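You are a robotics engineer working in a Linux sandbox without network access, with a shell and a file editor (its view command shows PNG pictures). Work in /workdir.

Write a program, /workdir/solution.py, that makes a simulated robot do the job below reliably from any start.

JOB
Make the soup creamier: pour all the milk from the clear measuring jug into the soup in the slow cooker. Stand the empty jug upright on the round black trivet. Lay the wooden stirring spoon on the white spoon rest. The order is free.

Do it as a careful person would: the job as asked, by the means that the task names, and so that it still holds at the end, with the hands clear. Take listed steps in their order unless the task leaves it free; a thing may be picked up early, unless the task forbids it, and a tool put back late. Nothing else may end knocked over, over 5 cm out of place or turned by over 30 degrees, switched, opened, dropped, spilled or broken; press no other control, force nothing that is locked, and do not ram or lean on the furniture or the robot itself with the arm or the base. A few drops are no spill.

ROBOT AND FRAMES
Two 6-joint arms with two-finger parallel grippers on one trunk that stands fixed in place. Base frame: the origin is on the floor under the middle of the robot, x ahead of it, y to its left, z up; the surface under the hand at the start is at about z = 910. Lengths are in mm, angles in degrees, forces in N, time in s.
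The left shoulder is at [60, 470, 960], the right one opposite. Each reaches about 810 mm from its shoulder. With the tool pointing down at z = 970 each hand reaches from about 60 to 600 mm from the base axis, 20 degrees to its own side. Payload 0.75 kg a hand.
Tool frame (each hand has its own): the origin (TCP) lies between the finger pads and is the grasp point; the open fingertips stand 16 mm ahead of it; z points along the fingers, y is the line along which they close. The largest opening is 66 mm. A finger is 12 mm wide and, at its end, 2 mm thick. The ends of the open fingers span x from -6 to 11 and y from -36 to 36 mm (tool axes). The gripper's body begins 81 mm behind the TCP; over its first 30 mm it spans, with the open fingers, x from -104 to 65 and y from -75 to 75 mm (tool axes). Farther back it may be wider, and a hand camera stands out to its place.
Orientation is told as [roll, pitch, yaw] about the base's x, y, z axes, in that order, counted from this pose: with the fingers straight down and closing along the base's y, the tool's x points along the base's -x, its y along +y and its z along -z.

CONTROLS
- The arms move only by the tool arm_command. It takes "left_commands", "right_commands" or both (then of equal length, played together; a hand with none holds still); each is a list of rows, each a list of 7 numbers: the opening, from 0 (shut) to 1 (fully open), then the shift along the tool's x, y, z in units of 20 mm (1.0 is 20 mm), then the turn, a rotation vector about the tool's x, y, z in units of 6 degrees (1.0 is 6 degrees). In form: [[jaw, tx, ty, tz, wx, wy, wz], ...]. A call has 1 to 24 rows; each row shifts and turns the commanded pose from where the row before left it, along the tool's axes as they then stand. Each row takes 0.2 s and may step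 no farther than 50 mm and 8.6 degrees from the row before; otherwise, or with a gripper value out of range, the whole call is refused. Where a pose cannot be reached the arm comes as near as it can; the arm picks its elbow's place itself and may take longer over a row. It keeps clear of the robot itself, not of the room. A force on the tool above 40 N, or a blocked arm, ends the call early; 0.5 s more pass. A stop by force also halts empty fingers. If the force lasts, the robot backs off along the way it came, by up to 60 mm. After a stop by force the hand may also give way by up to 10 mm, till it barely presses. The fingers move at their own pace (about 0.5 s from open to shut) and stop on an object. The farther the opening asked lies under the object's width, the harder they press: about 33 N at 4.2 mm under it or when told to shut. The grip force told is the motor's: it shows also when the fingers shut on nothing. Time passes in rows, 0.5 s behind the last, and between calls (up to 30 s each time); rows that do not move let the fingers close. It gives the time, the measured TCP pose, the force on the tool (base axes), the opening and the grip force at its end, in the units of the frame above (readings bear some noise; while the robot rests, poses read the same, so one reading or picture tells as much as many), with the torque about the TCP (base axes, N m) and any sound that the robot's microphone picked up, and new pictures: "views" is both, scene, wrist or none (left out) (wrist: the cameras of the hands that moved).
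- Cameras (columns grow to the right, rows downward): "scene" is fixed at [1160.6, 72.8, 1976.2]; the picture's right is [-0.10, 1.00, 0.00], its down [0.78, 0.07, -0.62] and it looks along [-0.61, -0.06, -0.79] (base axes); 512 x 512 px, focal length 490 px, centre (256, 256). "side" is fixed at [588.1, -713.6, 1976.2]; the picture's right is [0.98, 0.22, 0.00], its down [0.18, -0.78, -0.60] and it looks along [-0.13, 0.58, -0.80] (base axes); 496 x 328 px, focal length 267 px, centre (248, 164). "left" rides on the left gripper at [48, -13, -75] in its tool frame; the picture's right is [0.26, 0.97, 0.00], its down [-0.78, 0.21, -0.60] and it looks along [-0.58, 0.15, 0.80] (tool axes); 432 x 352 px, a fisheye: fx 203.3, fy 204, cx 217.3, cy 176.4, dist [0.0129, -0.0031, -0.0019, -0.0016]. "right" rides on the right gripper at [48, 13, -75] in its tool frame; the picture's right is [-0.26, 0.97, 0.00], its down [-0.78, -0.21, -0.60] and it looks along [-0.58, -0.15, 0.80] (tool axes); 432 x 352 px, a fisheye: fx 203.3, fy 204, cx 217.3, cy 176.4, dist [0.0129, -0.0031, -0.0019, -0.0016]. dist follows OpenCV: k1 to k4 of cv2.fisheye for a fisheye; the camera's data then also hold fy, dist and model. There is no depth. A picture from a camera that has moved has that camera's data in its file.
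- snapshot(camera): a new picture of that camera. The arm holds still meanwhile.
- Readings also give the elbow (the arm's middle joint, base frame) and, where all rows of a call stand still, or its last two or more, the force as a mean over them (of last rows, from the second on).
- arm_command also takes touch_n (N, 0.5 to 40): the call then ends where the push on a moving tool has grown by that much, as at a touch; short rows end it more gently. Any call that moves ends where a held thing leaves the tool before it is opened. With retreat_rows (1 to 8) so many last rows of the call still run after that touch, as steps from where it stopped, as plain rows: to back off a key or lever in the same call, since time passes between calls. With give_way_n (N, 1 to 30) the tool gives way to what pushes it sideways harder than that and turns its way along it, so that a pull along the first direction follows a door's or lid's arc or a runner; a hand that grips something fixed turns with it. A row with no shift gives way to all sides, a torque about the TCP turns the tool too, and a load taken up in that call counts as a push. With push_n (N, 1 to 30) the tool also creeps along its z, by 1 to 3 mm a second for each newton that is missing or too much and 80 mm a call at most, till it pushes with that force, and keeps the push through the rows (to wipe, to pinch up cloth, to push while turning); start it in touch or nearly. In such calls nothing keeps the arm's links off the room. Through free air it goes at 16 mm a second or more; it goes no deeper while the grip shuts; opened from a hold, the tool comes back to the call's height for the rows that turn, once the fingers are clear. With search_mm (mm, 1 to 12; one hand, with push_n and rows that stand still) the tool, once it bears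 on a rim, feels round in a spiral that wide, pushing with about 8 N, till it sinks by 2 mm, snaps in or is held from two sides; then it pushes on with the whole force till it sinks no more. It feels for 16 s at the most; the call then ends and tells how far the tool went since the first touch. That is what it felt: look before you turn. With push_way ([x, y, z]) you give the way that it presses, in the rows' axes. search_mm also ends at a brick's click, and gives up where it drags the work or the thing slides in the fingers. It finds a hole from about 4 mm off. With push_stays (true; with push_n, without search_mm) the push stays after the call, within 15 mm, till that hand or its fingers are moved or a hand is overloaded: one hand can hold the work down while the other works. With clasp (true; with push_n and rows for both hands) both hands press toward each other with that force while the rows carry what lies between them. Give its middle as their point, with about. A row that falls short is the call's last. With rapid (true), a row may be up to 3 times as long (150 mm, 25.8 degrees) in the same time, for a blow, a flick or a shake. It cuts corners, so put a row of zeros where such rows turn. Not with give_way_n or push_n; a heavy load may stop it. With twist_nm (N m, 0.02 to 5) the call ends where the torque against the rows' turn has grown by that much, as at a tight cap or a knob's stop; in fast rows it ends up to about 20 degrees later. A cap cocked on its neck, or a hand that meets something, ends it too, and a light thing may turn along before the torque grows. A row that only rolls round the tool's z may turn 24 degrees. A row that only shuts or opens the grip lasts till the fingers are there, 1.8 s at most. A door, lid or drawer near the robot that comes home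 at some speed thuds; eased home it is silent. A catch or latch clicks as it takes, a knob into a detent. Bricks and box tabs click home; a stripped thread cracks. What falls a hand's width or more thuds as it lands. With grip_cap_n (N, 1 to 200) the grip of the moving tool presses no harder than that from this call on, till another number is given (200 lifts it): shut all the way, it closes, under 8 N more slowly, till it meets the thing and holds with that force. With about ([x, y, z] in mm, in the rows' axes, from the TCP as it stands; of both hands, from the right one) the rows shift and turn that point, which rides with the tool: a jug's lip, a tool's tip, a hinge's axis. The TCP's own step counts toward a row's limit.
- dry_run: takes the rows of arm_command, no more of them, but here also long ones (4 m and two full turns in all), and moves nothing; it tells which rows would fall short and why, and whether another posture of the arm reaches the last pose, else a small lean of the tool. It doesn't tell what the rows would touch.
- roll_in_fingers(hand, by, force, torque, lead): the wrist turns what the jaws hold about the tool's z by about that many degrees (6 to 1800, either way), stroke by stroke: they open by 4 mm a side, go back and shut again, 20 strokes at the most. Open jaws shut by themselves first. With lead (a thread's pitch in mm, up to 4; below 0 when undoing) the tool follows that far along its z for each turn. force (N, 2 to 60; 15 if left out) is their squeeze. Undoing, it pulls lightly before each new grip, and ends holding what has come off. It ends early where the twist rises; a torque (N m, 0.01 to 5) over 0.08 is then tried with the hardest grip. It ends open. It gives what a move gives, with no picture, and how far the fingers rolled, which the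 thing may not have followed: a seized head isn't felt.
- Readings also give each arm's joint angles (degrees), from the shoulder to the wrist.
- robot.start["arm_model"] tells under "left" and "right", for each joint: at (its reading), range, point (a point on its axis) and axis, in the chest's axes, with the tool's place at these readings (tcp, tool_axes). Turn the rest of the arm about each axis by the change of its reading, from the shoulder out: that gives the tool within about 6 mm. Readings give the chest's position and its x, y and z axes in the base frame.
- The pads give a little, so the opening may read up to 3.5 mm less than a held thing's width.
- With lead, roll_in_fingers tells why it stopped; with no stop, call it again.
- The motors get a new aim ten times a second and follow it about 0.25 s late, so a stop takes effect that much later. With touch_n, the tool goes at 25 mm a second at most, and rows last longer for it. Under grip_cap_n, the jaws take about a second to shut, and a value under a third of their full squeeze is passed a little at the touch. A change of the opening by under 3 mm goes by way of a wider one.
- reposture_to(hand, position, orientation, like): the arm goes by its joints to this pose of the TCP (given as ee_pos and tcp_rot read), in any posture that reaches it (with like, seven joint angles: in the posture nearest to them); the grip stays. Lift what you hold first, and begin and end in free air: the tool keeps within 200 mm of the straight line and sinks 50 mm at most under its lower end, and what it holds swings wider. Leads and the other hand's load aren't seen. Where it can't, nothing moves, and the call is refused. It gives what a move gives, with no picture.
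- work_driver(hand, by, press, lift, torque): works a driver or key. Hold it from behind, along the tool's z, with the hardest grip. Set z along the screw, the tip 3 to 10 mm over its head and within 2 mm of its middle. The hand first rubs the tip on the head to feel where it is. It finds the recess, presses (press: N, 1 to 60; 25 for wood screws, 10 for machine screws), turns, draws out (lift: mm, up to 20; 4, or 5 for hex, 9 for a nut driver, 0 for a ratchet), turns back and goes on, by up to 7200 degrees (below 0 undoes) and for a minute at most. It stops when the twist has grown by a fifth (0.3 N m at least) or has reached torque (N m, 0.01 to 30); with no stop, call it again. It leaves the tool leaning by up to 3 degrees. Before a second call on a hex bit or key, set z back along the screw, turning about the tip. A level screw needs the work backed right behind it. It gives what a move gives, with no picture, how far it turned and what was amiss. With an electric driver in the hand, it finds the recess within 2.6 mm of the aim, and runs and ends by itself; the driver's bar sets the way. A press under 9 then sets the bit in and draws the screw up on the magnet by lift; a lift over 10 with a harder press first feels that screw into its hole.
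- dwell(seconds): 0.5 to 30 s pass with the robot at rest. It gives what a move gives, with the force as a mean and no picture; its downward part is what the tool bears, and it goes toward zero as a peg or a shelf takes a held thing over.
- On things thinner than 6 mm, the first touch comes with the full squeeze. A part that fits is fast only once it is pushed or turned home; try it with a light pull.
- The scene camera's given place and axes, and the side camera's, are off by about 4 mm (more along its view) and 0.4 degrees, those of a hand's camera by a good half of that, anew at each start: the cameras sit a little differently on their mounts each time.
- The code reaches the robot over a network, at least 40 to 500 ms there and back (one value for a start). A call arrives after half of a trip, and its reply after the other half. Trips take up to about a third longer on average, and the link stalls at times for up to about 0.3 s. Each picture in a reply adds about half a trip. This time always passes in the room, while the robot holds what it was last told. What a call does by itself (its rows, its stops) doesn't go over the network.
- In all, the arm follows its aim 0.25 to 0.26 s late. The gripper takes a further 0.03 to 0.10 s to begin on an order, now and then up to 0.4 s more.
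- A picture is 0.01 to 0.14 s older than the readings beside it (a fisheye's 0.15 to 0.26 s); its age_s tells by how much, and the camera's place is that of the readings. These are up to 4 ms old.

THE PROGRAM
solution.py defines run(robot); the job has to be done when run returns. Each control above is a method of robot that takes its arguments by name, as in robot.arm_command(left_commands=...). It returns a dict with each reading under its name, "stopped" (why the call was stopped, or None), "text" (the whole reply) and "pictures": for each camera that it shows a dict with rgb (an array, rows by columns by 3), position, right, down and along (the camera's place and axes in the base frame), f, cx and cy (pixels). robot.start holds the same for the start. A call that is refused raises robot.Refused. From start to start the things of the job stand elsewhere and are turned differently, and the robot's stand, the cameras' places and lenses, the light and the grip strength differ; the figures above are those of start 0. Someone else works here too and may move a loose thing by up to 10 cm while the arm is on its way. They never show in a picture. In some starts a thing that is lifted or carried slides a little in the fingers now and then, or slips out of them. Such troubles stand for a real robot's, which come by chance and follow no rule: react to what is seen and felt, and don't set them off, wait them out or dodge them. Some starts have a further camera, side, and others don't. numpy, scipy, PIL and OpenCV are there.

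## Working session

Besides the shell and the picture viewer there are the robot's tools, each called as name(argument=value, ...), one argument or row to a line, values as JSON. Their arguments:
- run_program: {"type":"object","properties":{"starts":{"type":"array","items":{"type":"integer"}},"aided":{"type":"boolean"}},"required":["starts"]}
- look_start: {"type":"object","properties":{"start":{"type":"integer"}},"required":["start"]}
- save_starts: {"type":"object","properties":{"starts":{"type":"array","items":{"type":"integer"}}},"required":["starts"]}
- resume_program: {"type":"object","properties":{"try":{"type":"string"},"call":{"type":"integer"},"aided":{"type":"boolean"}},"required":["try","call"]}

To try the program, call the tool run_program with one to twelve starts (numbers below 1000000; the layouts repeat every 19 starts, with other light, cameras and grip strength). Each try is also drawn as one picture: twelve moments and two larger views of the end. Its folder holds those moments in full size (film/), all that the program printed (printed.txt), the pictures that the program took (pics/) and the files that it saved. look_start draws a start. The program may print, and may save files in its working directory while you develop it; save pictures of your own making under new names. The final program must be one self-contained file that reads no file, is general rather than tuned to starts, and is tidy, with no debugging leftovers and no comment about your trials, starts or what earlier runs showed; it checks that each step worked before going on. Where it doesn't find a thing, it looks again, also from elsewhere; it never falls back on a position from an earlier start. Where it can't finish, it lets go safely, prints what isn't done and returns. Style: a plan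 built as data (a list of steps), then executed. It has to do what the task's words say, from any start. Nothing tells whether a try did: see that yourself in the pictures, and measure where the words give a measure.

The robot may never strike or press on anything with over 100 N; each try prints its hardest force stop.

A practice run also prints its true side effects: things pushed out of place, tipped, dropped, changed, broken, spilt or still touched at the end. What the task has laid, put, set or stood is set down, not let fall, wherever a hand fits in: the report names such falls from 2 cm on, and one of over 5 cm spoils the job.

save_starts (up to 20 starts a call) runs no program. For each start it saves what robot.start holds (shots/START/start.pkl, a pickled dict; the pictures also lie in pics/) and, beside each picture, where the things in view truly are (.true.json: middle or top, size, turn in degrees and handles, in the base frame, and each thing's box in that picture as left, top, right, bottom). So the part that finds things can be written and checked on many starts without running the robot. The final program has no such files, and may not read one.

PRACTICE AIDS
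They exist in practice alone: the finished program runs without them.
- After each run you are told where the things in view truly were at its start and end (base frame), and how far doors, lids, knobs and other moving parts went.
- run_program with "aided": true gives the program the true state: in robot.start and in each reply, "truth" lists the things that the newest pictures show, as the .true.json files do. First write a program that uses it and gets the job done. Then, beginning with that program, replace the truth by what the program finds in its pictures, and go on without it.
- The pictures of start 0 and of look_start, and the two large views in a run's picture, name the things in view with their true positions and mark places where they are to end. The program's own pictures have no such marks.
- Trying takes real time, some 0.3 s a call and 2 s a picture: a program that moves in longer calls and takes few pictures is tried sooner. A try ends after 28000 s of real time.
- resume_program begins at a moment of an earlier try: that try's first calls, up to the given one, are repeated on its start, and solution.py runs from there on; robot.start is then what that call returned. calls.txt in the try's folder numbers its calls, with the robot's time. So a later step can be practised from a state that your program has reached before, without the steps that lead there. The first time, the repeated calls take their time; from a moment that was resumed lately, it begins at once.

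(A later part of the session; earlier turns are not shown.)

```bash
cd /workdir && sed -n 1,330p src/d_job.py
```

```text
# ---------------------------------------------------------------- finding things in the room

FITS = 0.6      # the least fit that confirms a thing where it is expected
LOOKOUTS = {"left": [(400, 150), (400, -50), (380, 350), (300, 100)],
            "right": [(450, -350), (420, -150), (450, -550), (300, -350)]}


class Job:
    """The robot, and where it last saw each thing."""

    def __init__(self, robot):
        self.robot = robot
        self.left, self.right = Arm(robot, "left"), Arm(robot, "right")
        self.cameras = [name for name in robot.start["pictures"] if name not in ("left", "right")]
        self.seen, self.camera_errors = {}, {}
        self.jug = FULL_JUG

    def view_of(self, shape, view):
        """The view without what is known to cover a thing."""
        if shape is not CROCK and CROCK.name in self.seen and not view.on_hand:
            view.hide(carry(self.seen[CROCK.name], oval(*CROCK_OUTSIDE, CROCK_HEIGHT)))
        if shape is REST and SPOON.name in self.seen:
            hide_spoon(view, self.seen[SPOON.name])
        return view

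    def fixed_sightings(self, shape):
        """The poses at which the fixed cameras surely see a thing, by camera, the surest first."""
        found = {camera: search(self.view_of(shape, View(self.robot.snapshot(camera=camera)["pictures"][camera])), shape)
                 for camera in self.cameras}
        return {camera: levelled(found[camera].pose) for camera in sorted(found, key=lambda camera: -found[camera].merit)
                if found[camera].merit > shape.sure}

    def guesses(self, arm, shape):
        """Where a thing may be: by the fixed cameras, where it just was, then by the hand's camera."""
        yield from self.fixed_sightings(shape).values()
        if shape.name in self.seen:
            yield levelled(self.seen[shape.name])
        for x, y in LOOKOUTS[arm.side]:
            arm.swing(arm.within_reach(shift(x, y, TABLE) @ pointing(0, 60) @ shift(z=-330)))
            sighting = search(self.view_of(shape, arm.look()), shape)
            if sighting.merit > shape.sure - 0.1:
                yield levelled(sighting.pose)

    def find(self, arm, shape, viewpoint):
        """A thing's pose as the hand's camera sees it from a viewpoint that goes with it, following it if it moves."""
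        for guess in self.guesses(arm, shape):
            for _ in range(3):
                arm.swing(arm.within_reach(viewpoint(guess)))
                sighting = spot(self.view_of(shape, arm.look()), shape, guess)
                if sighting.merit < shape.sure:
                    break
                if flat_distance(sighting.pose, guess) < 50:
                    self.seen[shape.name] = sighting.pose
                    return sighting.pose
                guess = levelled(sighting.pose)
        raise Trouble(f"the {shape.name} is not to be found")

    def watch(self, shape):
        """Learn the fixed cameras' errors at a thing that the hand has just measured."""
        sightings, pose = self.fixed_sightings(shape), self.seen[shape.name]
        self.camera_errors = {camera: difference(sighted, pose) for camera, sighted in sightings.items()
                              if flat_distance(sighted, pose) < 40}
        if sightings and not self.camera_errors:
            raise Trouble(f"the {shape.name} is no longer where it was")

    def has_moved(self, shape):
        """Whether the fixed cameras show the watched thing at a new place, which is then noted."""
        poses = [nudged(sighted, -self.camera_errors[camera]) for camera, sighted in self.fixed_sightings(shape).items()
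                 if camera in self.camera_errors]
        moved = bool(poses) and all(flat_distance(pose, self.seen[shape.name]) > 8 for pose in poses)
        if moved:
            self.seen[shape.name] = poses[0]
        return moved


def confirm(view, shape, pose, reach):
    """The pose of a thing that has to be within reach of where it was seen before."""
    sighting = track(view, shape, pose, (reach,) * 3, (reach, reach, reach / 2, 3, 3, reach / 10))
    if sighting.fit < FITS or distance(sighting.pose, pose) > 1.5 * reach:
        raise Trouble(f"the {shape.name} is no longer where it was")
    return sighting.pose


def close_in(arm, shape, pose, stations):
    """Go by stations (the hand's pose in the thing's frame, and how far off the thing may be), looking at each."""
    for station, reach in stations:
        hand = arm.within_reach(pose @ station)
        arm.swing(hand, mm=15)
        arm.settle(hand)
        pose = confirm(arm.look(), shape, pose, reach)
    return pose


def grasp(arm, shape, pose, grip, widths):
    arm.set_opening(0)
    arm.wait(0.6)
    if not widths[0] < arm.width < widths[1]:
        raise Trouble(f"the fingers missed the {shape.name}")
    arm.load = Load(shape.name, grip, pose)


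def release(arm, opening):
    arm.load = None
    arm.set_opening(opening)


def overview(pose):
    return shift(*place(pose)) @ pointing(0, 70) @ shift(z=-250)


# ---------------------------------------------------------------- the spoon

SPOON_NECK = shift(36, 0, 17)       # the grasp point, with the fingertips level with the spoon's underside
SPOON_CARRIED, SPOON_HOVER = 120.0, 35.0
SPOON_ON_REST = shift(x=-32, z=16)


def spoon_grip(*places):
    """The hand's pose in the spoon's frame: the camera over its bowl, if the wrist turns so far at all the places."""
    over_bowl = all(-120 < wrap(yaw_of(pose) + 180) < 160 for pose in places)
    return SPOON_NECK @ pointing(180 if over_bowl else 0, 90)


def leaning(arm, spoon, grip):
    """The grip, rolled about the spoon as far as the arm's reach needs."""
    grips = [turn(x=lean) @ grip for lean in range(-26, 27, 2)]
    return min(grips, key=lambda rolled: (max(arm.stretch(spoon @ rolled @ shift(z=-SPOON_HOVER)), EASY_STRETCH),
                                          abs(rolled[1, 2])))


def close_in_from_above(arm, shape, pose, grip):
    return close_in(arm, shape, pose, [(grip @ shift(x=35, z=-SPOON_CARRIED), 27), (grip @ shift(z=-SPOON_HOVER), 15)])


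def measure_rest(job):
    """The hand's camera measures the rest from where the spoon will be laid, since a held spoon hides it."""
    arm = job.right
    if arm.load:
        return
    rest = levelled(job.find(arm, REST, overview))
    grip = SPOON_ON_REST @ leaning(arm, rest @ SPOON_ON_REST, spoon_grip(rest))
    arm.opening = FULL_OPENING
    rest = close_in_from_above(arm, REST, rest, grip)
    job.seen[REST.name] = shift(z=TABLE - place(rest)[2]) @ levelled(rest)
    arm.move(arm.within_reach(shift(x=-80, z=SPOON_CARRIED) @ arm.aim))
    job.watch(REST)


def pick_up_spoon(job):
    arm = job.right
    if arm.load:
        return
    spoon = levelled(job.find(arm, SPOON, overview))
    upright = spoon_grip(spoon, job.seen[REST.name])
    grip = leaning(arm, spoon, upright)
    arm.opening = 42.0
    spoon = levelled(close_in_from_above(arm, SPOON, spoon, grip))
    arm.settle(shift(z=SPOON_HOVER) @ spoon @ grip)
    arm.lower(place(spoon @ grip)[2] - 3)
    grasp(arm, SPOON, levelled(confirm(arm.look(), SPOON, spoon, 9)), upright, (12, 30))
    arm.move(arm.aim @ shift(z=-SPOON_CARRIED), mm=10)


def bring_spoon(arm, spoon):
    """Carry the spoon to a little over a place, and tell the hand's height when it lies there."""
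    hand = spoon @ leaning(arm, spoon, arm.load.grip)
    arm.move(arm.aim @ shift(z=min(0, place(arm.aim)[2] - TABLE - SPOON_CARRIED)), mm=10)
    arm.swing(arm.within_reach(hand @ shift(z=-SPOON_CARRIED)), mm=15)
    arm.move(shift(z=SPOON_HOVER) @ hand, mm=10)
    arm.settle(shift(z=SPOON_HOVER) @ hand)
    return place(hand)[2]


def set_spoon_down(arm, height):
    arm.lower(height)
    release(arm, arm.width + 10)
    arm.move(arm.aim @ shift(z=-SPOON_CARRIED), mm=10)


def lay_spoon(job):
    for _ in range(3):
        height = bring_spoon(job.right, job.seen[REST.name] @ SPOON_ON_REST)
        if not job.has_moved(REST):
            break
    set_spoon_down(job.right, height)


def put_spoon_back(job):
    set_spoon_down(job.right, bring_spoon(job.right, job.right.load.origin))


def check_spoon(job):
    arm, rest = job.right, levelled(job.seen[REST.name])
    arm.opening = FULL_OPENING
    arm.swing(arm.within_reach(overview(rest)))
    view = arm.look()
    spoon = spot(view, SPOON, rest @ SPOON_ON_REST)
    if spoon.merit < SPOON.sure:
        raise Trouble("the spoon is not seen")
    job.seen[SPOON.name] = spoon.pose
    hide_spoon(view, spoon.pose)
    rest = track(view, REST, levelled(spoon.pose) @ inverse(SPOON_ON_REST), (21, 21, 12))
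    bowl, handle = carry(inverse(rest.pose) @ spoon.pose, [(110, 0, 0), (-60, 0, 0)])
    if rest.fit < FITS or not 30 < bowl[0] < 115 or abs(bowl[1]) > 20 or abs(handle[1]) > 20:
        raise Trouble("the spoon does not lie well on its rest")
    job.seen[REST.name] = rest.pose


# ---------------------------------------------------------------- the jug

HANDLE_GRIP = shift(95.5, 0, 100)
LIP = shift(-JUG_MOUTH - SPOUT, 0, JUG_HEIGHT)
JUG_CARRIED = TABLE + CROCK_HEIGHT + 55     # the height of its lowest point over the slow cooker
JUG_HOVER = 45.0
LAST_TILT = 105


def find_crock(job):
    found = list(job.fixed_sightings(CROCK).values())
    if found:
        agreed = [place(pose) for pose in found if flat_distance(pose, found[0]) < 50]
        job.seen[CROCK.name] = shift(*np.mean(agreed, 0)[:2], TABLE) @ turn(z=yaw_of(found[0]))
    elif CROCK.name not in job.seen:
        job.find(job.left, CROCK, lambda crock: shift(z=CROCK_HEIGHT) @ overview(crock))


def clear_of_crock(job, jug):
    """The jug's pose, shifted to where it can rise past the slow cooker's rim and lid clips."""
    return shift(*way_out(place(jug), job.seen[CROCK.name], (-110, 110), 240)) @ jug


def carried(job, jug):
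    """The hand's pose with the jug high over a place."""
    return job.left.within_reach(shift(z=JUG_CARRIED + 10 - place(jug)[2]) @ clear_of_crock(job, jug) @ job.left.load.grip)


def jug_view(jug):
    return shift(*place(jug)) @ shift(z=JUG_HEIGHT / 2) @ pointing(0, 50) @ shift(z=-260)


def pick_up_jug(job):
    """One finger goes between the handle and the wall; the hand comes from the side of the robot."""
    arm = job.left
    if arm.load:
        return
    jug = levelled(job.find(arm, job.jug, jug_view))
    across_handle = min((-90, 90), key=lambda yaw: abs(wrap(yaw_of(jug) + yaw - heading(-arm.inward(place(jug))))))
    steep, grip = (HANDLE_GRIP @ pointing(across_handle, dip) for dip in (45, 15))
    jug = close_in(arm, job.jug, jug, [(steep @ shift(z=-150), 27), (grip @ shift(z=-95), 21), (grip @ shift(z=-45), 12)])
    arm.set_opening(36.0)
    jug = close_in(arm, job.jug, jug, [(grip @ shift(z=4), 9)])
    grasp(arm, job.jug, jug, grip @ shift(z=4), (2.5, 14))
    arm.move(shift(z=40) @ arm.aim, mm=5)
    arm.move(shift(z=60) @ clear_of_crock(job, jug) @ arm.load.grip, carried(job, jug), mm=15)


def pouring(job, tilt, back):
    """The hand's pose with the jug tilted, its lip that far from the soup's middle, turned to spare the arm's reach."""
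    arm, middle = job.left, place(job.seen[CROCK.name])
    under_lip = JUG_HEIGHT * np.cos(np.radians(tilt)) - (JUG_MOUTH + SPOUT - JUG_FOOT) * np.sin(np.radians(tilt))
    lip = middle + arm.inward(middle) * (back + max(0, 50 - tilt))
    poses = [shift(*lip[:2], JUG_CARRIED + max(0, under_lip)) @ turn(z=yaw) @ turn(y=-tilt) @ inverse(LIP) @ arm.load.grip
             for yaw in range(360)]
    return min(poses, key=arm.stretch)


def pour_milk(job):
    arm = job.left
    if job.jug is EMPTY_JUG:
        return
    arm.move(pouring(job, 0, 60), mm=12, degrees=3)
    find_crock(job)
    back = next((back for back in range(25, 55, 5) if arm.stretch(pouring(job, 60, back)) < 0.95), 55)
    arm.move(*(pouring(job, tilt, back) for tilt in range(0, 61, 10)), mm=10, degrees=3)
    arm.move(*(pouring(job, tilt, back) for tilt in range(65, LAST_TILT + 1, 5)), mm=6, degrees=1.3)
    arm.wait(4)
    if tilt_of(arm.pose @ inverse(arm.load.grip)) < 95:
        raise Trouble("the jug did not tip far enough")
    job.jug = EMPTY_JUG
    arm.move(*(pouring(job, tilt, back) for tilt in range(LAST_TILT - 15, -1, -15)), mm=15, degrees=4)


def trivet_view(trivet):
    return shift(*place(trivet)) @ shift(z=70) @ pointing(65, 50) @ shift(z=-320)


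def place_on_trivet(job, trivet):
    """The jug's place: the trivet's middle, or a little off it if the spoon's handle reaches there."""
    middle = place(trivet) + (0, 0, TRIVET_HEIGHT)
    if SPOON.name not in job.seen:
        return middle
    aside = way_out(middle, job.seen[SPOON.name], (-150, 150), 92)
    return middle + unit(aside) * min(25, np.linalg.norm(aside))


def stand_jug(job):
    """The left hand carries, while the right hand's camera tells how the jug hangs over the trivet."""
    arm, watcher = job.left, job.right
    trivet = job.find(watcher, TRIVET, trivet_view)
    goal = place_on_trivet(job, trivet)
    handle_side = np.sign(wrap(-facing(arm.load.grip)))
    yaw = heading(-arm.inward(goal)) + 120 * handle_side
    jug, hanging = (shift(*goal[:2], height + JUG_HOVER) @ turn(z=yaw) for height in (TABLE + TRIVET_HEIGHT, goal[2]))
    arm.move(carried(job, jug), clear_of_crock(job, jug) @ arm.load.grip, jug @ arm.load.grip, mm=18, degrees=5)
    for _ in range(4):
        arm.settle(jug @ arm.load.grip)
        view = watcher.look()
        over, under = track(view, job.jug, hanging, (45, 45, 27), (30, 30, 15, 6, 6, 10)), spot(view, TRIVET, trivet)
        if under.merit < TRIVET.sure - 0.1:
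            raise Trouble("the trivet is no longer in view")
        trivet = job.seen[TRIVET.name] = under.pose
        hanging = over.pose if over.merit > job.jug.sure - 0.1 else hanging
        upright = trivet @ turn(z=yaw_of(hanging) - yaw_of(trivet))
        miss = np.r_[place_on_trivet(job, trivet) + (0, 0, JUG_HOVER) - place(hanging), difference(upright, hanging)[3:]]
        if np.linalg.norm(miss[:2]) < 8 and abs(miss[2]) < 15 and np.linalg.norm(miss[3:]) < 4:
            break
        before, jug, hanging = jug, nudged(jug, miss), nudged(hanging, miss)
        arm.move(jug @ inverse(before) @ arm.aim, mm=10, degrees=3)
    set_jug_down(arm, place(hanging)[2] - place(trivet)[2] - TRIVET_HEIGHT)


def set_jug_down(arm, gap):
    """Lower the jug through the gap under it until it stands, and take the hand out of its handle."""
    arm.lower(place(arm.pose)[2] - gap)
    release(arm, 38.0)
    arm.move(shift(*unit(arm.aim[:3, 2] * (1, 1, 0)) * -45) @ arm.aim, mm=6)
    arm.move(arm.aim @ shift(z=-50), mm=12)
    arm.park()
```

```bash
cd /workdir && sed -n 331,800p src/d_job.py; cat dev/log.py
```

```text
def put_jug_back(job):
    arm, jug = job.left, job.left.load.origin
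    above = shift(z=JUG_HOVER) @ jug
    arm.move(carried(job, jug), clear_of_crock(job, above) @ arm.load.grip, above @ arm.load.grip, mm=15, degrees=4)
    arm.settle(above @ arm.load.grip)
    set_jug_down(arm, JUG_HOVER)


def check_jug(job):
    arm, trivet = job.right, job.seen[TRIVET.name]
    arm.swing(arm.within_reach(trivet_view(trivet)))
    view = arm.look()
    trivet = spot(view, TRIVET, trivet)
    x, y, z = place(trivet.pose)
    empty, full = (search(view, shape, (x - 200, x + 200, y - 200, y + 200), z + TRIVET_HEIGHT)
                   for shape in (EMPTY_JUG, FULL_JUG))
    if trivet.merit < TRIVET.sure - 0.1 or max(empty.merit, full.merit) < EMPTY_JUG.sure - 0.05:
        raise Trouble("the jug is not seen standing on the trivet")
    job.seen.update({TRIVET.name: trivet.pose, EMPTY_JUG.name: empty.pose})
    if full.merit > empty.merit + 0.05:
        job.jug = FULL_JUG
        raise Trouble("there is still milk in the jug")
    if flat_distance(empty.pose, trivet.pose) > TRIVET_RADIUS - JUG_FOOT:
        raise Trouble("the jug stands off the trivet's middle")


# ---------------------------------------------------------------- the plan

ATTEMPTS = 5


@dataclass(frozen=True)
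class Chore:
    """A part of the job. When one of its steps fails, the hands draw back and it begins anew."""
    words: str
    steps: tuple
    check: Callable
    put_back: Callable


PLAN = [
    Chore("lay the spoon on the spoon rest",
          (measure_rest, pick_up_spoon, lay_spoon), check_spoon, put_spoon_back),
    Chore("pour the milk into the soup and stand the jug on the trivet",
          (find_crock, pick_up_jug, pour_milk, stand_jug), check_jug, put_jug_back),
]


def attempt(job, *steps):
    """Run the steps in turn, as far as they work; tells whether all did."""
    for step in steps:
        try:
            step(job)
        except (Trouble, job.robot.Refused) as trouble:
            print(f"{step.__name__.replace('_', ' ')}: {trouble}")
            return False
    return True


def draw_back(job):
    """Free the empty hands from whatever they are at."""
    for arm in (job.left, job.right):
        if not arm.load and distance(arm.aim, arm.home) > 1:
            arm.set_opening(max(arm.opening, 36.0))
            if place(arm.aim)[2] < TABLE + 170:
                arm.move(arm.within_reach(arm.aim @ shift(z=-90)), mm=10)
            arm.park()


def park(job):
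    for arm in (job.left, job.right):
        if not arm.load and distance(arm.aim, arm.home) > 1:
            arm.park()


def carry_out(job, chore):
    for _ in range(ATTEMPTS):
        if attempt(job, *chore.steps, chore.check, park):
            return True
        attempt(job, draw_back)
    if job.left.load or job.right.load:
        attempt(job, chore.put_back, park)
    return False


def run(robot):
    job = Job(robot)
    done = [carry_out(job, chore) for chore in PLAN]
    for chore, worked in zip(PLAN, done):
        still_holds = worked and (chore is PLAN[-1] or attempt(job, chore.check, park) or carry_out(job, chore))
        print(f"{'Done' if still_holds else 'NOT DONE'}: {chore.words}.")


# ======== development logging
import pickle, time, builtins
def print(*a):
    with open('log.txt','a') as f: builtins.print(*a,file=f)
    if not str(a[0]).startswith((' ','==')) or 'MOVED' in a[0] or 'SOUND' in a[0]: builtins.print(*[str(x)[:170] for x in a])
np.set_printoptions(suppress=True,precision=1,linewidth=220)
_T={}; _pic=[0]
def _P(p): return np.r_[place(p),yaw_of(p),rotation_vector(p[:3,:3]@levelled(p)[:3,:3].T)[:2]]
_NAMES={'slow cooker':'stoneware crock'}
def _true(name):
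    o=_T.get(_NAMES.get(name,name))
    if not o: return ''
    P=shift(*o['centre'])@turn(z=o['yaw'])
    if 'jug' in name: P=P@shift(x=-14)
    return 'true %s yaw %s tilt %s z %s'%(place(P),o['yaw'],o['tilt'],o['foot_top_z'])
def _wrap(name):
    f=globals()[name]
    def g(view,shape,*a,**k):
        _d[0]+=1; r=f(view,shape,*a,**k); _d[0]-=1
        if _d[0]==0:
            print('   #%d %s %s %s'%(view.n,view.cam,name,shape.name+(' (empty)' if shape is EMPTY_JUG else '')),_P(r.pose),'merit %.2f fit %.2f shown %.2f col %.2f'%(r.merit,r.fit,r.shown,r.colour),_true(shape.name))
            _LOG.append(dict(n=view.n,cam=view.cam,fn=name,shape=shape.name,empty=shape is EMPTY_JUG,args=a,pose=r.pose,merit=r.merit,fit=r.fit,shown=r.shown,tool=view.tool,opening=view.opening,truth=dict(_T))); pickle.dump(_LOG,open('log.pkl','wb'))
        return r
    globals()[name]=g
_d=[0]; _LOG=[]; _last=['']
for _n in('search','track','spot'): _wrap(_n)
_vi=View.__init__
def _init(self,picture,tool=None,opening=None): _vi(self,picture,tool,opening); self.n=_pic[0]; self.cam=_last[0]; self.tool=tool; self.opening=opening
View.__init__=_init
def _show(a,tag):
    r=a.reading;h=a.side
    print('   %s %s t %.0f'%(h,tag,r['time']),place(a.pose),'err',difference(a.pose,a.aim)[:3],'F',r[h+'_force'],'w',a.width,'q',np.delete(r[h+'_joint angles'],2).round(0),r.get('stopped') or '',_true(a.load.name) if a.load else '',r.get('sound') or '')
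_low=[False]
_play=Arm.play
def _p(self,poses):
    try: _play(self,poses)
    finally:
        if 'out of reach' in self.reading['text']: print('   SHORT',[l for l in self.reading['text'].split('\n') if 'out of reach' in l])
        if len(poses)>5 or _low[0] or self.reading.get('stopped'): _show(self,'lower' if _low[0] else 'move')
Arm.play=_p
_lower=Arm.lower
def _l(self,h):
    print('   lower to %.1f'%h); _low[0]=True
    try: return _lower(self,h)
    finally: _low[0]=False
Arm.lower=_l
_attempt=attempt
def attempt(job,*steps):
    def named(s):
        def g(job): print('==',s.__name__); s(job)
        g.__name__=s.__name__; return g
    return _attempt(job,*map(named,steps))
_J=[]
_ji=Job.__init__
def _jinit(s,r): _ji(s,r); _J.append(s)
Job.__init__=_jinit
def _held(n): return any(a.load and a.load.name==n for j in _J for a in(j.left,j.right))
class _R:
    def __init__(s,r): s.r=r; s.start=r.start; s.Refused=r.Refused; s.note(r.start)
    def note(s,o):
        t=o.get('truth') or []
        for x in t:
            old=_T.get(x['name'])
            if old and x['name'] in('measuring jug','stoneware crock','trivet','wooden spoon','spoon rest') and not _held(x['name']) and np.hypot(*np.subtract(x['centre'],old['centre'])[:2])>12: print('   MOVED',x['name'],old['centre'],old['yaw'],'->',x['centre'],x['yaw'],'t',o.get('time'))
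            if x['name'] in('measuring jug','stoneware crock','trivet','wooden spoon','spoon rest'): _T[x['name']]=x
        if 'text' in o:
            for l in o['text'].split('\n'):
                if any(k in l.lower() for k in('sound','thud','heard','click')): print('   SOUND',l)
        return o
    def snapshot(s,camera): _pic[0]+=1; _last[0]=camera; return s.note(s.r.snapshot(camera=camera))
    def arm_command(s,**k): return s.note(s.r.arm_command(**k))
    def reposture_to(s,**k): print('   REPOSTURE',k); return s.note(s.r.reposture_to(**k))
_run=run
def run(robot): _run(_R(robot))
_grasp=grasp
def grasp(arm,*a):
    try: _grasp(arm,*a)
    finally: _show(arm,'grasped')
_release=release
def release(arm,o):
    n=arm.load.name; b=_true(n); _release(arm,o); _show(arm,'released'); print('     ',b); arm.look(); print('     ',_true(n))
```

```bash
cd /workdir && ls runs | tail -8 && grep -n -A14 "lower to" runs/014_start9/log.txt | cut -c1-200 | head -90
```

```text
012_start7
013_start0
014_start1
014_start16
014_start3
014_start5
014_start8
014_start9
22:   lower to 926.7
23-   right lower t 50 [ 349.  -351.5  963. ] err [ 1.2 -0.5 -2.4] F [9.6, 4.5, 4.7] w 42.2 q [ 22.  -6. 116.  -0.  70. -66.]   
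24-   right lower t 51 [ 349.3 -351.6  960.6] err [ 1.5 -0.6 -0.8] F [7.9, 4.7, 4.6] w 42.2 q [ 22.  -6. 116.  -0.  69. -66.]   
25-   right lower t 52 [ 349.3 -351.4  958. ] err [ 1.5 -0.4  0.6] F [4.9, 2.9, 5.7] w 42.2 q [ 22.  -6. 117.  -0.  68. -66.]   
26-   right lower t 53 [ 349.  -351.7  955.7] err [ 1.2 -0.7  2.3] F [5.4, 2.3, 6.3] w 42.2 q [ 22.  -6. 117.  -0.  67. -66.]   
27-   right lower t 54 [ 349.6 -351.3  953.2] err [ 1.8 -0.3  3.8] F [2.3, 2.2, 8.0] w 42.2 q [ 22.  -6. 118.  -0.  66. -66.]   
28-   right lower t 55 [ 349.2 -351.6  948.8] err [ 1.4 -0.6  3.4] F [1.3, 1.3, 7.6] w 42.2 q [ 22.  -6. 118.  -0.  66. -66.]   
29-   right lower t 56 [ 349.2 -351.6  945.2] err [ 1.4 -0.6  3.8] F [2.0, 1.4, 7.3] w 42.2 q [ 22.  -5. 119.  -0.  65. -66.]   
30-   right lower t 56 [ 349.2 -351.8  941.3] err [ 1.4 -0.8  3.9] F [3.1, 0.6, 7.8] w 42.2 q [ 22.  -5. 119.  -0.  64. -66.]   
31-   right lower t 58 [ 349.2 -351.7  936.8] err [ 1.4 -0.7  3.4] F [1.7, 2.3, 7.3] w 42.2 q [ 22.  -5. 120.  -0.  63. -66.]   
32-   right lower t 58 [ 349.1 -351.7  933.3] err [ 1.3 -0.7  3.9] F [2.4, 2.1, 7.4] w 42.2 q [ 22.  -4. 120.  -0.  62. -66.]   
33-   right lower t 60 [ 349.6 -351.6  929.2] err [ 1.8 -0.6  3.8] F [2.0, 1.6, 8.0] w 42.2 q [ 22.  -4. 121.  -0.  62. -66.]   
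34-   right lower t 60 [ 349.8 -351.7  927.2] err [ 2.  -0.7  5.8] F [3.9, 1.6, 14.3] w 42.4 q [ 22.  -4. 121.  -0.  61. -66.]   
35-   right lower t 61 [ 350.3 -351.9  927.2] err [ 2.5 -0.9  9.8] F [2.9, 1.6, 27.6] w 42.9 q [ 22.  -4. 121.  -0.  61. -66.]   
36-   right lower t 62 [ 350.1 -351.9  927.2] err [ 2.3 -0.9  5.8] F [-0.1, -0.9, 15.3] w 42.4 q [ 22.  -4. 121.  -0.  61. -66.]   
--
65:   lower to 927.2
66-   right lower t 123 [ 347.2 -352.5  964.5] err [ 0.6 -1.7 -2.3] F [12.0, 3.3, 2.4] w 41.5 q [ 22.  -6. 116.  -0.  70. -66.]   
67-   right lower t 124 [ 347.  -351.9  963.2] err [ 0.4 -1.1  0.4] F [7.4, 2.2, 4.3] w 41.5 q [ 22.  -6. 116.   0.  70. -66.]   
68-   right lower t 125 [ 346.8 -351.7  960.4] err [ 0.2 -0.9  1.6] F [7.5, 1.9, 5.8] w 41.5 q [ 22.  -6. 117.   0.  69. -66.]   
69-   right lower t 126 [ 347.3 -351.5  958.9] err [ 0.7 -0.7  4.1] F [4.0, 0.9, 6.8] w 41.5 q [ 22.  -6. 117.   0.  68. -66.]   
70-   right lower t 127 [ 347.4 -351.4  955.9] err [ 0.8 -0.6  5.1] F [1.4, -0.1, 8.4] w 41.5 q [ 22.  -6. 118.   0.  67. -66.]   
71-   right lower t 128 [ 347.4 -351.4  952.2] err [ 0.8 -0.6  5.4] F [2.8, -0.5, 8.0] w 41.5 q [ 22.  -6. 118.   0.  67. -66.]   
72-   right lower t 129 [ 346.9 -351.6  947.8] err [ 0.3 -0.8  5. ] F [2.5, 0.0, 7.7] w 41.5 q [ 22.  -6. 119.   0.  66. -66.]   
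73-   right lower t 130 [ 347.3 -351.3  943.7] err [ 0.7 -0.5  4.9] F [2.3, 0.6, 8.4] w 41.5 q [ 22.  -5. 119.   0.  65. -66.]   
74-   right lower t 131 [ 347.6 -351.   940.2] err [ 1.  -0.2  5.4] F [1.5, -0.4, 6.7] w 41.5 q [ 22.  -5. 119.   0.  64. -66.]   
75-   right lower t 132 [ 347.5 -350.8  936.4] err [0.9 0.  5.6] F [3.3, 0.7, 8.4] w 41.5 q [ 22.  -5. 120.   0.  63. -66.]   
76-   right lower t 133 [ 347.6 -350.7  932.5] err [1.  0.1 5.7] F [2.6, 1.0, 8.1] w 41.5 q [ 22.  -4. 120.   0.  63. -66.]   
77-   right lower t 134 [ 347.7 -350.7  928.6] err [1.1 0.1 5.8] F [3.0, 0.4, 6.9] w 41.5 q [ 22.  -4. 121.   0.  62. -66.]   
78-   right lower t 135 [ 348.2 -350.6  926.9] err [1.6 0.2 8.1] F [4.1, -0.5, 19.8] w 41.8 q [ 22.  -4. 121.  -0.  61. -66.]   
79-   right lower t 136 [ 348.1 -350.6  926.9] err [1.5 0.2 4.1] F [2.5, -0.1, 10.8] w 41.9 q [ 22.  -4. 121.  -0.  62. -66.]   
--
88:   lower to 943.0
89-   right lower t 160 [ 518.1 -305.   973.9] err [-1.1  0.1  3. ] F [4.5, 2.4, 6.9] w 22.3 q [ 20.  27.  69.   0.  84. 119.]  true [ 514. -333.  963.] yaw 81.0 tilt 1 z [954.0, 973.0] 
90-   right lower t 161 [ 518.4 -304.9  970.1] err [-0.8  0.2  3.2] F [5.1, 2.1, 8.0] w 22.3 q [ 20.  27.  69.   0.  84. 119.]  true [ 515. -333.  960.] yaw 81.0 tilt 1 z [950.0, 970.0] 
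91-   right lower t 162 [ 518.8 -305.   965.6] err [-0.4  0.1  2.7] F [5.1, 2.5, 7.3] w 22.3 q [ 20.  27.  70.   0.  83. 119.]  true [ 515. -333.  955.] yaw 81.0 tilt 1 z [946.0, 965.0] 
92-   right lower t 163 [ 518.8 -304.9  962.5] err [-0.4  0.2  3.6] F [4.2, 2.3, 6.4] w 22.3 q [ 20.  27.  70.   0.  83. 119.]  true [ 515. -333.  952.] yaw 81.0 tilt 1 z [942.0, 962.0] 
93-   right lower t 164 [ 519.  -305.2  957.9] err [-0.2 -0.1  3. ] F [4.2, 1.9, 6.7] w 22.3 q [ 20.  27.  71.   0.  82. 119.]  true [ 515. -333.  948.] yaw 81.0 tilt 1 z [938.0, 958.0] 
94-   right lower t 165 [ 519.  -305.2  953.9] err [-0.2 -0.1  3. ] F [4.7, 2.4, 6.0] w 22.3 q [ 20.  27.  71.   0.  81. 119.]  true [ 515. -333.  944.] yaw 81.0 tilt 1 z [934.0, 953.0] 
95-   right lower t 166 [ 518.2 -305.3  949.8] err [-1.  -0.2  2.9] F [5.9, 2.2, 6.8] w 22.3 q [ 20.  27.  72.   0.  80. 119.]  true [ 514. -334.  940.] yaw 81.0 tilt 1 z [930.0, 949.0] 
96-   right lower t 167 [ 518.9 -305.1  947.3] err [-0.3  0.   4.4] F [3.9, 2.4, 7.6] w 22.3 q [ 20.  27.  72.   0.  80. 119.]  true [ 515. -333.  937.] yaw 81.0 tilt 1 z [928.0, 946.0] 
97-   right lower t 168 [ 518.7 -305.7  943.5] err [-0.5 -0.6  4.6] F [5.5, 1.8, 8.6] w 22.3 q [ 20.  27.  73.   0.  79. 119.]  true [ 515. -334.  932.] yaw 81.0 tilt 2 z [920.0, 943.0] 
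98-   right lower t 168 [ 519.3 -305.5  943.1] err [ 0.1 -0.4  8.2] F [5.3, 0.7, 12.8] w 22.3 q [ 20.  27.  73.   0.  79. 119.]  true [ 515. -334.  931.] yaw 81.0 tilt 2 z [919.0, 943.0] 
99-   right lower t 170 [ 519.3 -305.5  943. ] err [ 0.1 -0.4  4.1] F [-6.6, -2.3, 5.4] w 22.3 q [ 20.  27.  73.   0.  79. 119.]  true [ 515. -334.  931.] yaw 81.0 tilt 2 z [918.0, 944.0] 
100-   right released t 172 [ 519.2 -305.5  943. ] err [-0.  -0.4  4.1] F [6.1, 3.2, 2.7] w 32.6 q [ 20.  27.  73.   0.  79. 119.]   
101-      true [ 515. -334.  931.] yaw 81.0 tilt 2 z [918.0, 944.0]
102-      true [ 514. -334.  931.] yaw 82.0 tilt 3 z [919.0, 944.0]
--
145:   lower to 1029.1
146-   left lower t 296 [ 429.9   41.4 1080.9] err [  0.2  -4.6 -19.2] F [3.0, -8.1, -4.1] w 8.2 q [ 60.  11.  99. -89.  33. 104.]  true [ 418.7  -32.3 1055. ] yaw 72.0 tilt 2 z [979.0, 1132.0] 
147-   left lower t 297 [ 430.    41.3 1081.4] err [  0.3  -4.7 -14.7] F [5.8, -13.6, 0.4] w 8.2 q [ 60.  11.  99. -91.  33. 106.]  true [ 418.7  -32.3 1057. ] yaw 72.0 tilt 3 z [979.0, 1134.0] 
148-   left lower t 298 [ 430.    41.8 1080.4] err [  0.3  -4.2 -11.7] F [4.1, -12.9, 1.3] w 8.2 q [ 60.  11. 100. -92.  33. 107.]  true [ 418.7  -31.3 1056. ] yaw 72.0 tilt 3 z [978.0, 1134.0] 
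149-   left lower t 299 [ 430.1   42.3 1079.1] err [ 0.4 -3.7 -9. ] F [4.5, -8.9, 1.4] w 8.2 q [ 60.  11. 100. -93.  33. 108.]  true [ 419.7  -31.3 1055. ] yaw 72.0 tilt 4 z [977.0, 1134.0] 
150-   left lower t 300 [ 429.6   42.8 1077.4] err [-0.1 -3.2 -6.7] F [3.9, -8.9, 2.6] w 8.2 q [ 60.  11. 100. -94.  33. 110.]  true [ 418.7  -30.3 1054. ] yaw 72.0 tilt 4 z [975.0, 1133.0] 
151-   left lower t 301 [ 429.3   43.  1076.5] err [-0.4 -3.  -3.6] F [2.6, -5.5, 3.9] w 8.2 q [ 60.  11. 101. -95.  33. 111.]  true [ 418.7  -30.3 1053. ] yaw 72.0 tilt 4 z [974.0, 1133.0] 
152-   left lower t 302 [ 429.3   43.2 1075.2] err [-0.4 -2.8 -0.9] F [1.6, -4.0, 3.9] w 8.2 q [ 60.  11. 101. -96.  33. 112.]  true [ 418.7  -30.3 1053. ] yaw 72.0 tilt 4 z [972.0, 1133.0] 
153-   left lower t 303 [ 428.9   43.7 1072.6] err [-0.8 -2.3  0.5] F [0.9, -3.3, 5.5] w 8.2 q [ 60.  11. 102. -97.  33. 113.]  true [ 418.7  -30.3 1050. ] yaw 72.0 tilt 5 z [970.0, 1131.0] 
154-   left lower t 304 [ 428.9   43.4 1067.9] err [-0.8 -2.6 -0.2] F [1.9, -3.2, 4.8] w 8.2 q [ 60.  12. 102. -98.  33. 115.]  true [ 418.4  -30.2 1046. ] yaw 71.0 tilt 5 z [965.0, 1126.0] 
155-   left lower t 305 [ 429.3   43.1 1063.8] err [-0.4 -2.9 -0.3] F [1.4, -2.6, 4.0] w 8.2 q [ 60.  12. 102. -99.  33. 116.]  true [ 418.4  -30.2 1042. ] yaw 71.0 tilt 5 z [961.0, 1123.0] 
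156-   left lower t 306 [ 429.1   43.5 1059.7] err [-0.6 -2.5 -0.4] F [2.3, -2.4, 4.2] w 8.2 q [  60.   12.  103. -100.   33.  117.]  true [ 418.7  -30.3 1038. ] yaw 72.0 tilt 5 z [957.0, 1119.0] 
157-   left lower t 307 [ 429.2   43.7 1056. ] err [-0.5 -2.3 -0.1] F [2.4, -2.8, 4.1] w 8.2 q [  60.   13.  103. -102.   33.  119.]  true [ 418.7  -29.3 1034. ] yaw 72.0 tilt 5 z [954.0, 1115.0] 
158-   left lower t 308 [ 429.5   42.9 1052.1] err [-0.2 -3.1  0. ] F [1.4, -3.1, 5.4] w 8.2 q [  60.   13.  103. -102.   33.  120.]  true [ 419.7  -30.3 1031. ] yaw 72.0 tilt 5 z [950.0, 1111.0] 
159-   left lower t 309 [ 429.6   43.2 1048.6] err [-0.1 -2.8  0.5] F [1.3, -3.4, 5.0] w 8.2 q [  60.   13.  104. -103.   34.  121.]  true [ 419.7  -30.3 1027. ] yaw 72.0 tilt 5 z [946.0, 1108.0] 
```

```bash
cd /workdir && sed -n '/== stand_jug/,$p' runs/014_start3/log.txt | cut -c1-250 | head -70
```

```text
== stand_jug
   #29 scene search trivet [380.  -38.2 919.3  -6.   -0.5  -0.1] merit 0.92 fit 0.92 shown 1.00 col 0.96 true [370. -30. 920.] yaw 90.0 tilt 0 z [911.0, 929.0]
   #30 side search trivet [380.1 -36.5 915.8  -4.   -0.1   0.5] merit 0.91 fit 0.91 shown 1.00 col 0.98 true [370. -30. 920.] yaw 90.0 tilt 0 z [911.0, 929.0]
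   right move t 200 [ 289.5 -229.  1231. ] err [-3.6 -4.4 -3.4] F [-6.2, -5.8, -10.1] w 65.7 q [ 36. -22.  87.  18.  80. -27.]   
   #31 right spot trivet [381.6 -18.9 922.8  -0.5   0.7  -0.4] merit 0.97 fit 0.97 shown 1.00 col 0.96 true [370. -30. 920.] yaw 90.0 tilt 0 z [911.0, 929.0]
   left move t 211 [ 425.6   61.7 1072.6] err [-2.3 -3.  -0.4] F [0.5, -2.9, 5.1] w 7.5 q [  59.    8.  106. -102.   31.  112.]  true [ 382.6  -23.5 1041. ] yaw 63.0 tilt 7 z [955.0, 1126.0] 
   #32 right track measuring jug (empty) [400.3 -13.5 983.2  61.1   2.2  -4.3] merit 0.51 fit 0.51 shown 1.00 col 1.00 true [ 385.6  -21.5 1039. ] yaw 63.0 tilt 7 z [955.0, 1123.0]
   #32 right spot trivet [380.9 -19.4 923.8  -0.6   0.8  -0.4] merit 0.93 fit 0.93 shown 1.00 col 0.96 true [370. -30. 920.] yaw 90.0 tilt 0 z [911.0, 929.0]
   #33 right track measuring jug (empty) [384.9 -14.4 986.7  61.6   2.9  -2.4] merit 0.62 fit 0.62 shown 1.00 col 1.00 true [ 370.6  -26.5 1049. ] yaw 63.0 tilt 3 z [971.0, 1127.0]
   #33 right spot trivet [381.2 -18.8 923.3  -1.1   0.9  -0.5] merit 0.94 fit 0.94 shown 1.00 col 0.96 true [370. -30. 920.] yaw 90.0 tilt 0 z [911.0, 929.0]
   lower to 1031.7
   left lower t 228 [ 414.6   60.8 1075.4] err [ -0.4  -6.2 -17.4] F [6.1, -11.4, -3.0] w 7.5 q [ 60.   7. 106. -96.  31. 111.]  true [ 370.6  -26.5 1049. ] yaw 63.0 tilt 3 z [971.0, 1126.0] 
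   left lower t 229 [ 414.8   61.5 1075.3] err [ -0.2  -5.5 -13.5] F [8.9, -9.6, -0.1] w 7.5 q [ 60.   7. 107. -96.  31. 111.]  true [ 370.9  -25.6 1049. ] yaw 64.0 tilt 3 z [971.0, 1126.0] 
   left lower t 230 [ 414.1   61.9 1074.1] err [ -0.9  -5.1 -10.7] F [5.7, -10.4, 1.2] w 7.5 q [ 60.   7. 107. -97.  31. 113.]  true [ 370.6  -25.5 1048. ] yaw 63.0 tilt 3 z [970.0, 1125.0] 
   left lower t 231 [ 413.9   61.9 1073.9] err [-1.1 -5.1 -6.9] F [4.8, -7.3, 2.4] w 7.5 q [ 60.   7. 107. -98.  31. 114.]  true [ 369.6  -25.5 1048. ] yaw 63.0 tilt 3 z [971.0, 1125.0] 
   left lower t 232 [ 413.6   62.1 1073.1] err [-1.4 -4.9 -3.7] F [3.1, -5.5, 2.4] w 7.5 q [  60.    7.  108. -100.   31.  115.]  true [ 369.6  -25.5 1047. ] yaw 63.0 tilt 3 z [970.0, 1125.0] 
   left lower t 233 [ 413.2   63.3 1070.2] err [-1.8 -3.7 -2.6] F [3.6, -4.2, 3.4] w 7.5 q [  60.    7.  108. -101.   31.  117.]  true [ 368.6  -24.5 1045. ] yaw 63.0 tilt 3 z [967.0, 1122.0] 
   left lower t 234 [ 413.3   63.7 1069.5] err [-1.7 -3.3  0.7] F [1.5, -2.4, 4.6] w 7.5 q [  60.    7.  109. -102.   31.  118.]  true [ 368.6  -24.5 1044. ] yaw 63.0 tilt 3 z [967.0, 1122.0] 
   left lower t 235 [ 413.2   63.6 1066.1] err [-1.8 -3.4  1.3] F [1.9, -1.0, 4.8] w 7.5 q [  60.    7.  109. -103.   31.  120.]  true [ 368.6  -24.5 1041. ] yaw 63.0 tilt 3 z [964.0, 1119.0] 
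   left lower t 236 [ 412.7   64.2 1061.7] err [-2.3 -2.8  0.9] F [1.9, -1.1, 4.9] w 7.5 q [  60.    7.  110. -104.   32.  121.]  true [ 368.6  -24.5 1036. ] yaw 63.0 tilt 3 z [959.0, 1114.0] 
   left lower t 237 [ 413.1   64.2 1057.9] err [-1.9 -2.8  1.1] F [2.1, -2.6, 4.7] w 7.5 q [  60.    8.  110. -105.   32.  122.]  true [ 368.6  -24.5 1033. ] yaw 63.0 tilt 3 z [955.0, 1110.0] 
   left lower t 238 [ 412.8   64.  1054.1] err [-2.2 -3.   1.3] F [1.5, -1.9, 5.7] w 7.5 q [  60.    8.  110. -107.   32.  124.]  true [ 368.6  -24.5 1029. ] yaw 63.0 tilt 3 z [951.0, 1107.0] 
   left lower t 239 [ 413.1   64.  1049.7] err [-1.9 -3.   0.9] F [2.4, -1.5, 4.9] w 7.5 q [  60.    8.  111. -108.   32.  125.]  true [ 368.6  -24.5 1025. ] yaw 63.0 tilt 3 z [947.0, 1102.0] 
   left lower t 240 [ 413.2   63.9 1045.9] err [-1.8 -3.1  1.1] F [0.5, -1.9, 5.6] w 7.5 q [  60.    9.  111. -109.   32.  126.]  true [ 368.6  -24.5 1021. ] yaw 63.0 tilt 3 z [944.0, 1099.0] 
   left lower t 241 [ 413.2   63.1 1042.1] err [-1.8 -3.9  1.3] F [1.6, -2.2, 5.2] w 7.5 q [  60.    9.  111. -110.   32.  127.]  true [ 368.6  -25.5 1017. ] yaw 63.0 tilt 3 z [940.0, 1095.0] 
   left lower t 242 [ 413.2   63.8 1038.2] err [-1.8 -3.2  1.4] F [1.6, -1.7, 4.7] w 7.5 q [  60.    9.  112. -111.   33.  129.]  true [ 367.6  -24.5 1013. ] yaw 63.0 tilt 3 z [936.0, 1091.0] 
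   left lower t 243 [ 412.6   64.1 1034.4] err [-2.4 -2.9  1.6] F [0.8, -1.0, 5.3] w 7.5 q [  60.   10.  112. -112.   33.  130.]  true [ 367.6  -24.5 1010. ] yaw 63.0 tilt 3 z [932.0, 1087.0] 
   left lower t 244 [ 413.    63.9 1029.9] err [-2.  -3.1  1.1] F [0.8, -2.0, 5.2] w 7.5 q [  60.   10.  112. -113.   33.  131.]  true [ 367.6  -24.5 1005. ] yaw 63.0 tilt 3 z [928.0, 1082.0] 
   left lower t 245 [ 413.6   64.2 1027.6] err [-1.4 -2.8  2.8] F [1.5, -0.8, 7.2] w 7.5 q [  60.   10.  112. -114.   34.  133.]  true [ 368.6  -24.5 1004. ] yaw 63.0 tilt 3 z [927.0, 1080.0] 
   left lower t 246 [ 413.9   64.3 1025.4] err [-1.1 -2.7  4.6] F [1.4, -1.5, 6.2] w 7.5 q [  60.   11.  113. -115.   34.  134.]  true [ 368.6  -25.5 1003. ] yaw 63.0 tilt 2 z [928.0, 1078.0] 
   left lower t 247 [ 414.1   65.6 1024.1] err [-0.9 -1.4 -0.7] F [-0.6, 1.5, 1.4] w 7.5 q [  60.   11.  113. -114.   34.  134.]  true [ 369.9  -24.6 1002. ] yaw 64.0 tilt 2 z [927.0, 1077.0] 
   left released t 249 [ 414.2   65.7 1023.8] err [-0.8 -1.3 -1. ] F [-0.8, 1.3, 1.9] w 37.7 q [  60.   11.  113. -114.   34.  133.]   
      true [ 369.9  -24.6 1002. ] yaw 64.0 tilt 2 z [927.0, 1077.0]
      true [ 370.9  -25.6 1001. ] yaw 64.0 tilt 0 z [929.0, 1074.0]
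   left move t 253 [ 377.2   84.5 1011.3] err [  2.   -3.5 -13.5] F [8.9, -14.5, -3.9] w 37.7 q [  64.    7.  121. -113.   38.  135.]   
   left move t 259 [ 295.8  465.5 1157. ] err [-4.6 -4.1 -0.9] F [-9.7, -0.6, -12.0] w 66.1 q [  1. -20.  92.   0. 108.   1.]   
== check_jug
   #35 right spot trivet [380.3 -17.5 922.8   0.    1.   -0.6] merit 0.90 fit 0.90 shown 1.00 col 0.98 true [370. -30. 920.] yaw 90.0 tilt 0 z [911.0, 929.0]
   #35 right search measuring jug (empty) [381.5 -12.9 939.5  62.1   2.3  -0.6] merit 0.71 fit 0.71 shown 1.00 col 1.00 true [ 370.9  -25.6 1001. ] yaw 64.0 tilt 0 z [929.0, 1074.0]
   #35 right search measuring jug [368.1 -31.6 937.3  60.9  -3.3   3.6] merit 0.58 fit 0.58 shown 1.00 col 1.00 true [ 370.9  -25.6 1001. ] yaw 64.0 tilt 0 z [929.0, 1074.0]
== park
   right move t 266 [ 300.7 -467.7 1162.9] err [0.2 2.4 4.5] F [0.2, 1.1, 4.4] w 65.7 q [  0. -20.  90.   0. 109.  -0.]   
== check_spoon
   right move t 269 [ 401.4 -319.5 1147.1] err [-2.8 -1.6 -0.5] F [-10.1, -5.7, -7.9] w 65.7 q [ 29.  -7.  84. -10.  87.  28.]   
   #36 right spot wooden spoon [ 495.5 -284.2  934.4  -94.2   -5.2    2.2] merit 0.93 fit 0.93 shown 1.00 col 0.94 true [ 487. -296.  931.] yaw -90.0 tilt 2 z [920.0, 942.0]
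   #36 right track spoon rest [ 489.8 -318.4  913.   -90.1    0.4    1.3] merit 0.76 fit 0.94 shown 0.48 col 0.75 true [ 483. -316.  925.] yaw -90.0 tilt 10 z [902.0, 947.0]
== park
   right move t 274 [ 306.  -469.8 1156.3] err [ 5.5  0.3 -2.1] F [12.6, 1.2, 7.1] w 65.7 q [  0. -18.  90.  -0. 109.   0.]   
Done: lay the spoon on the spoon rest.
Done: pour the milk into the soup and stand the jug on the trivet.
```

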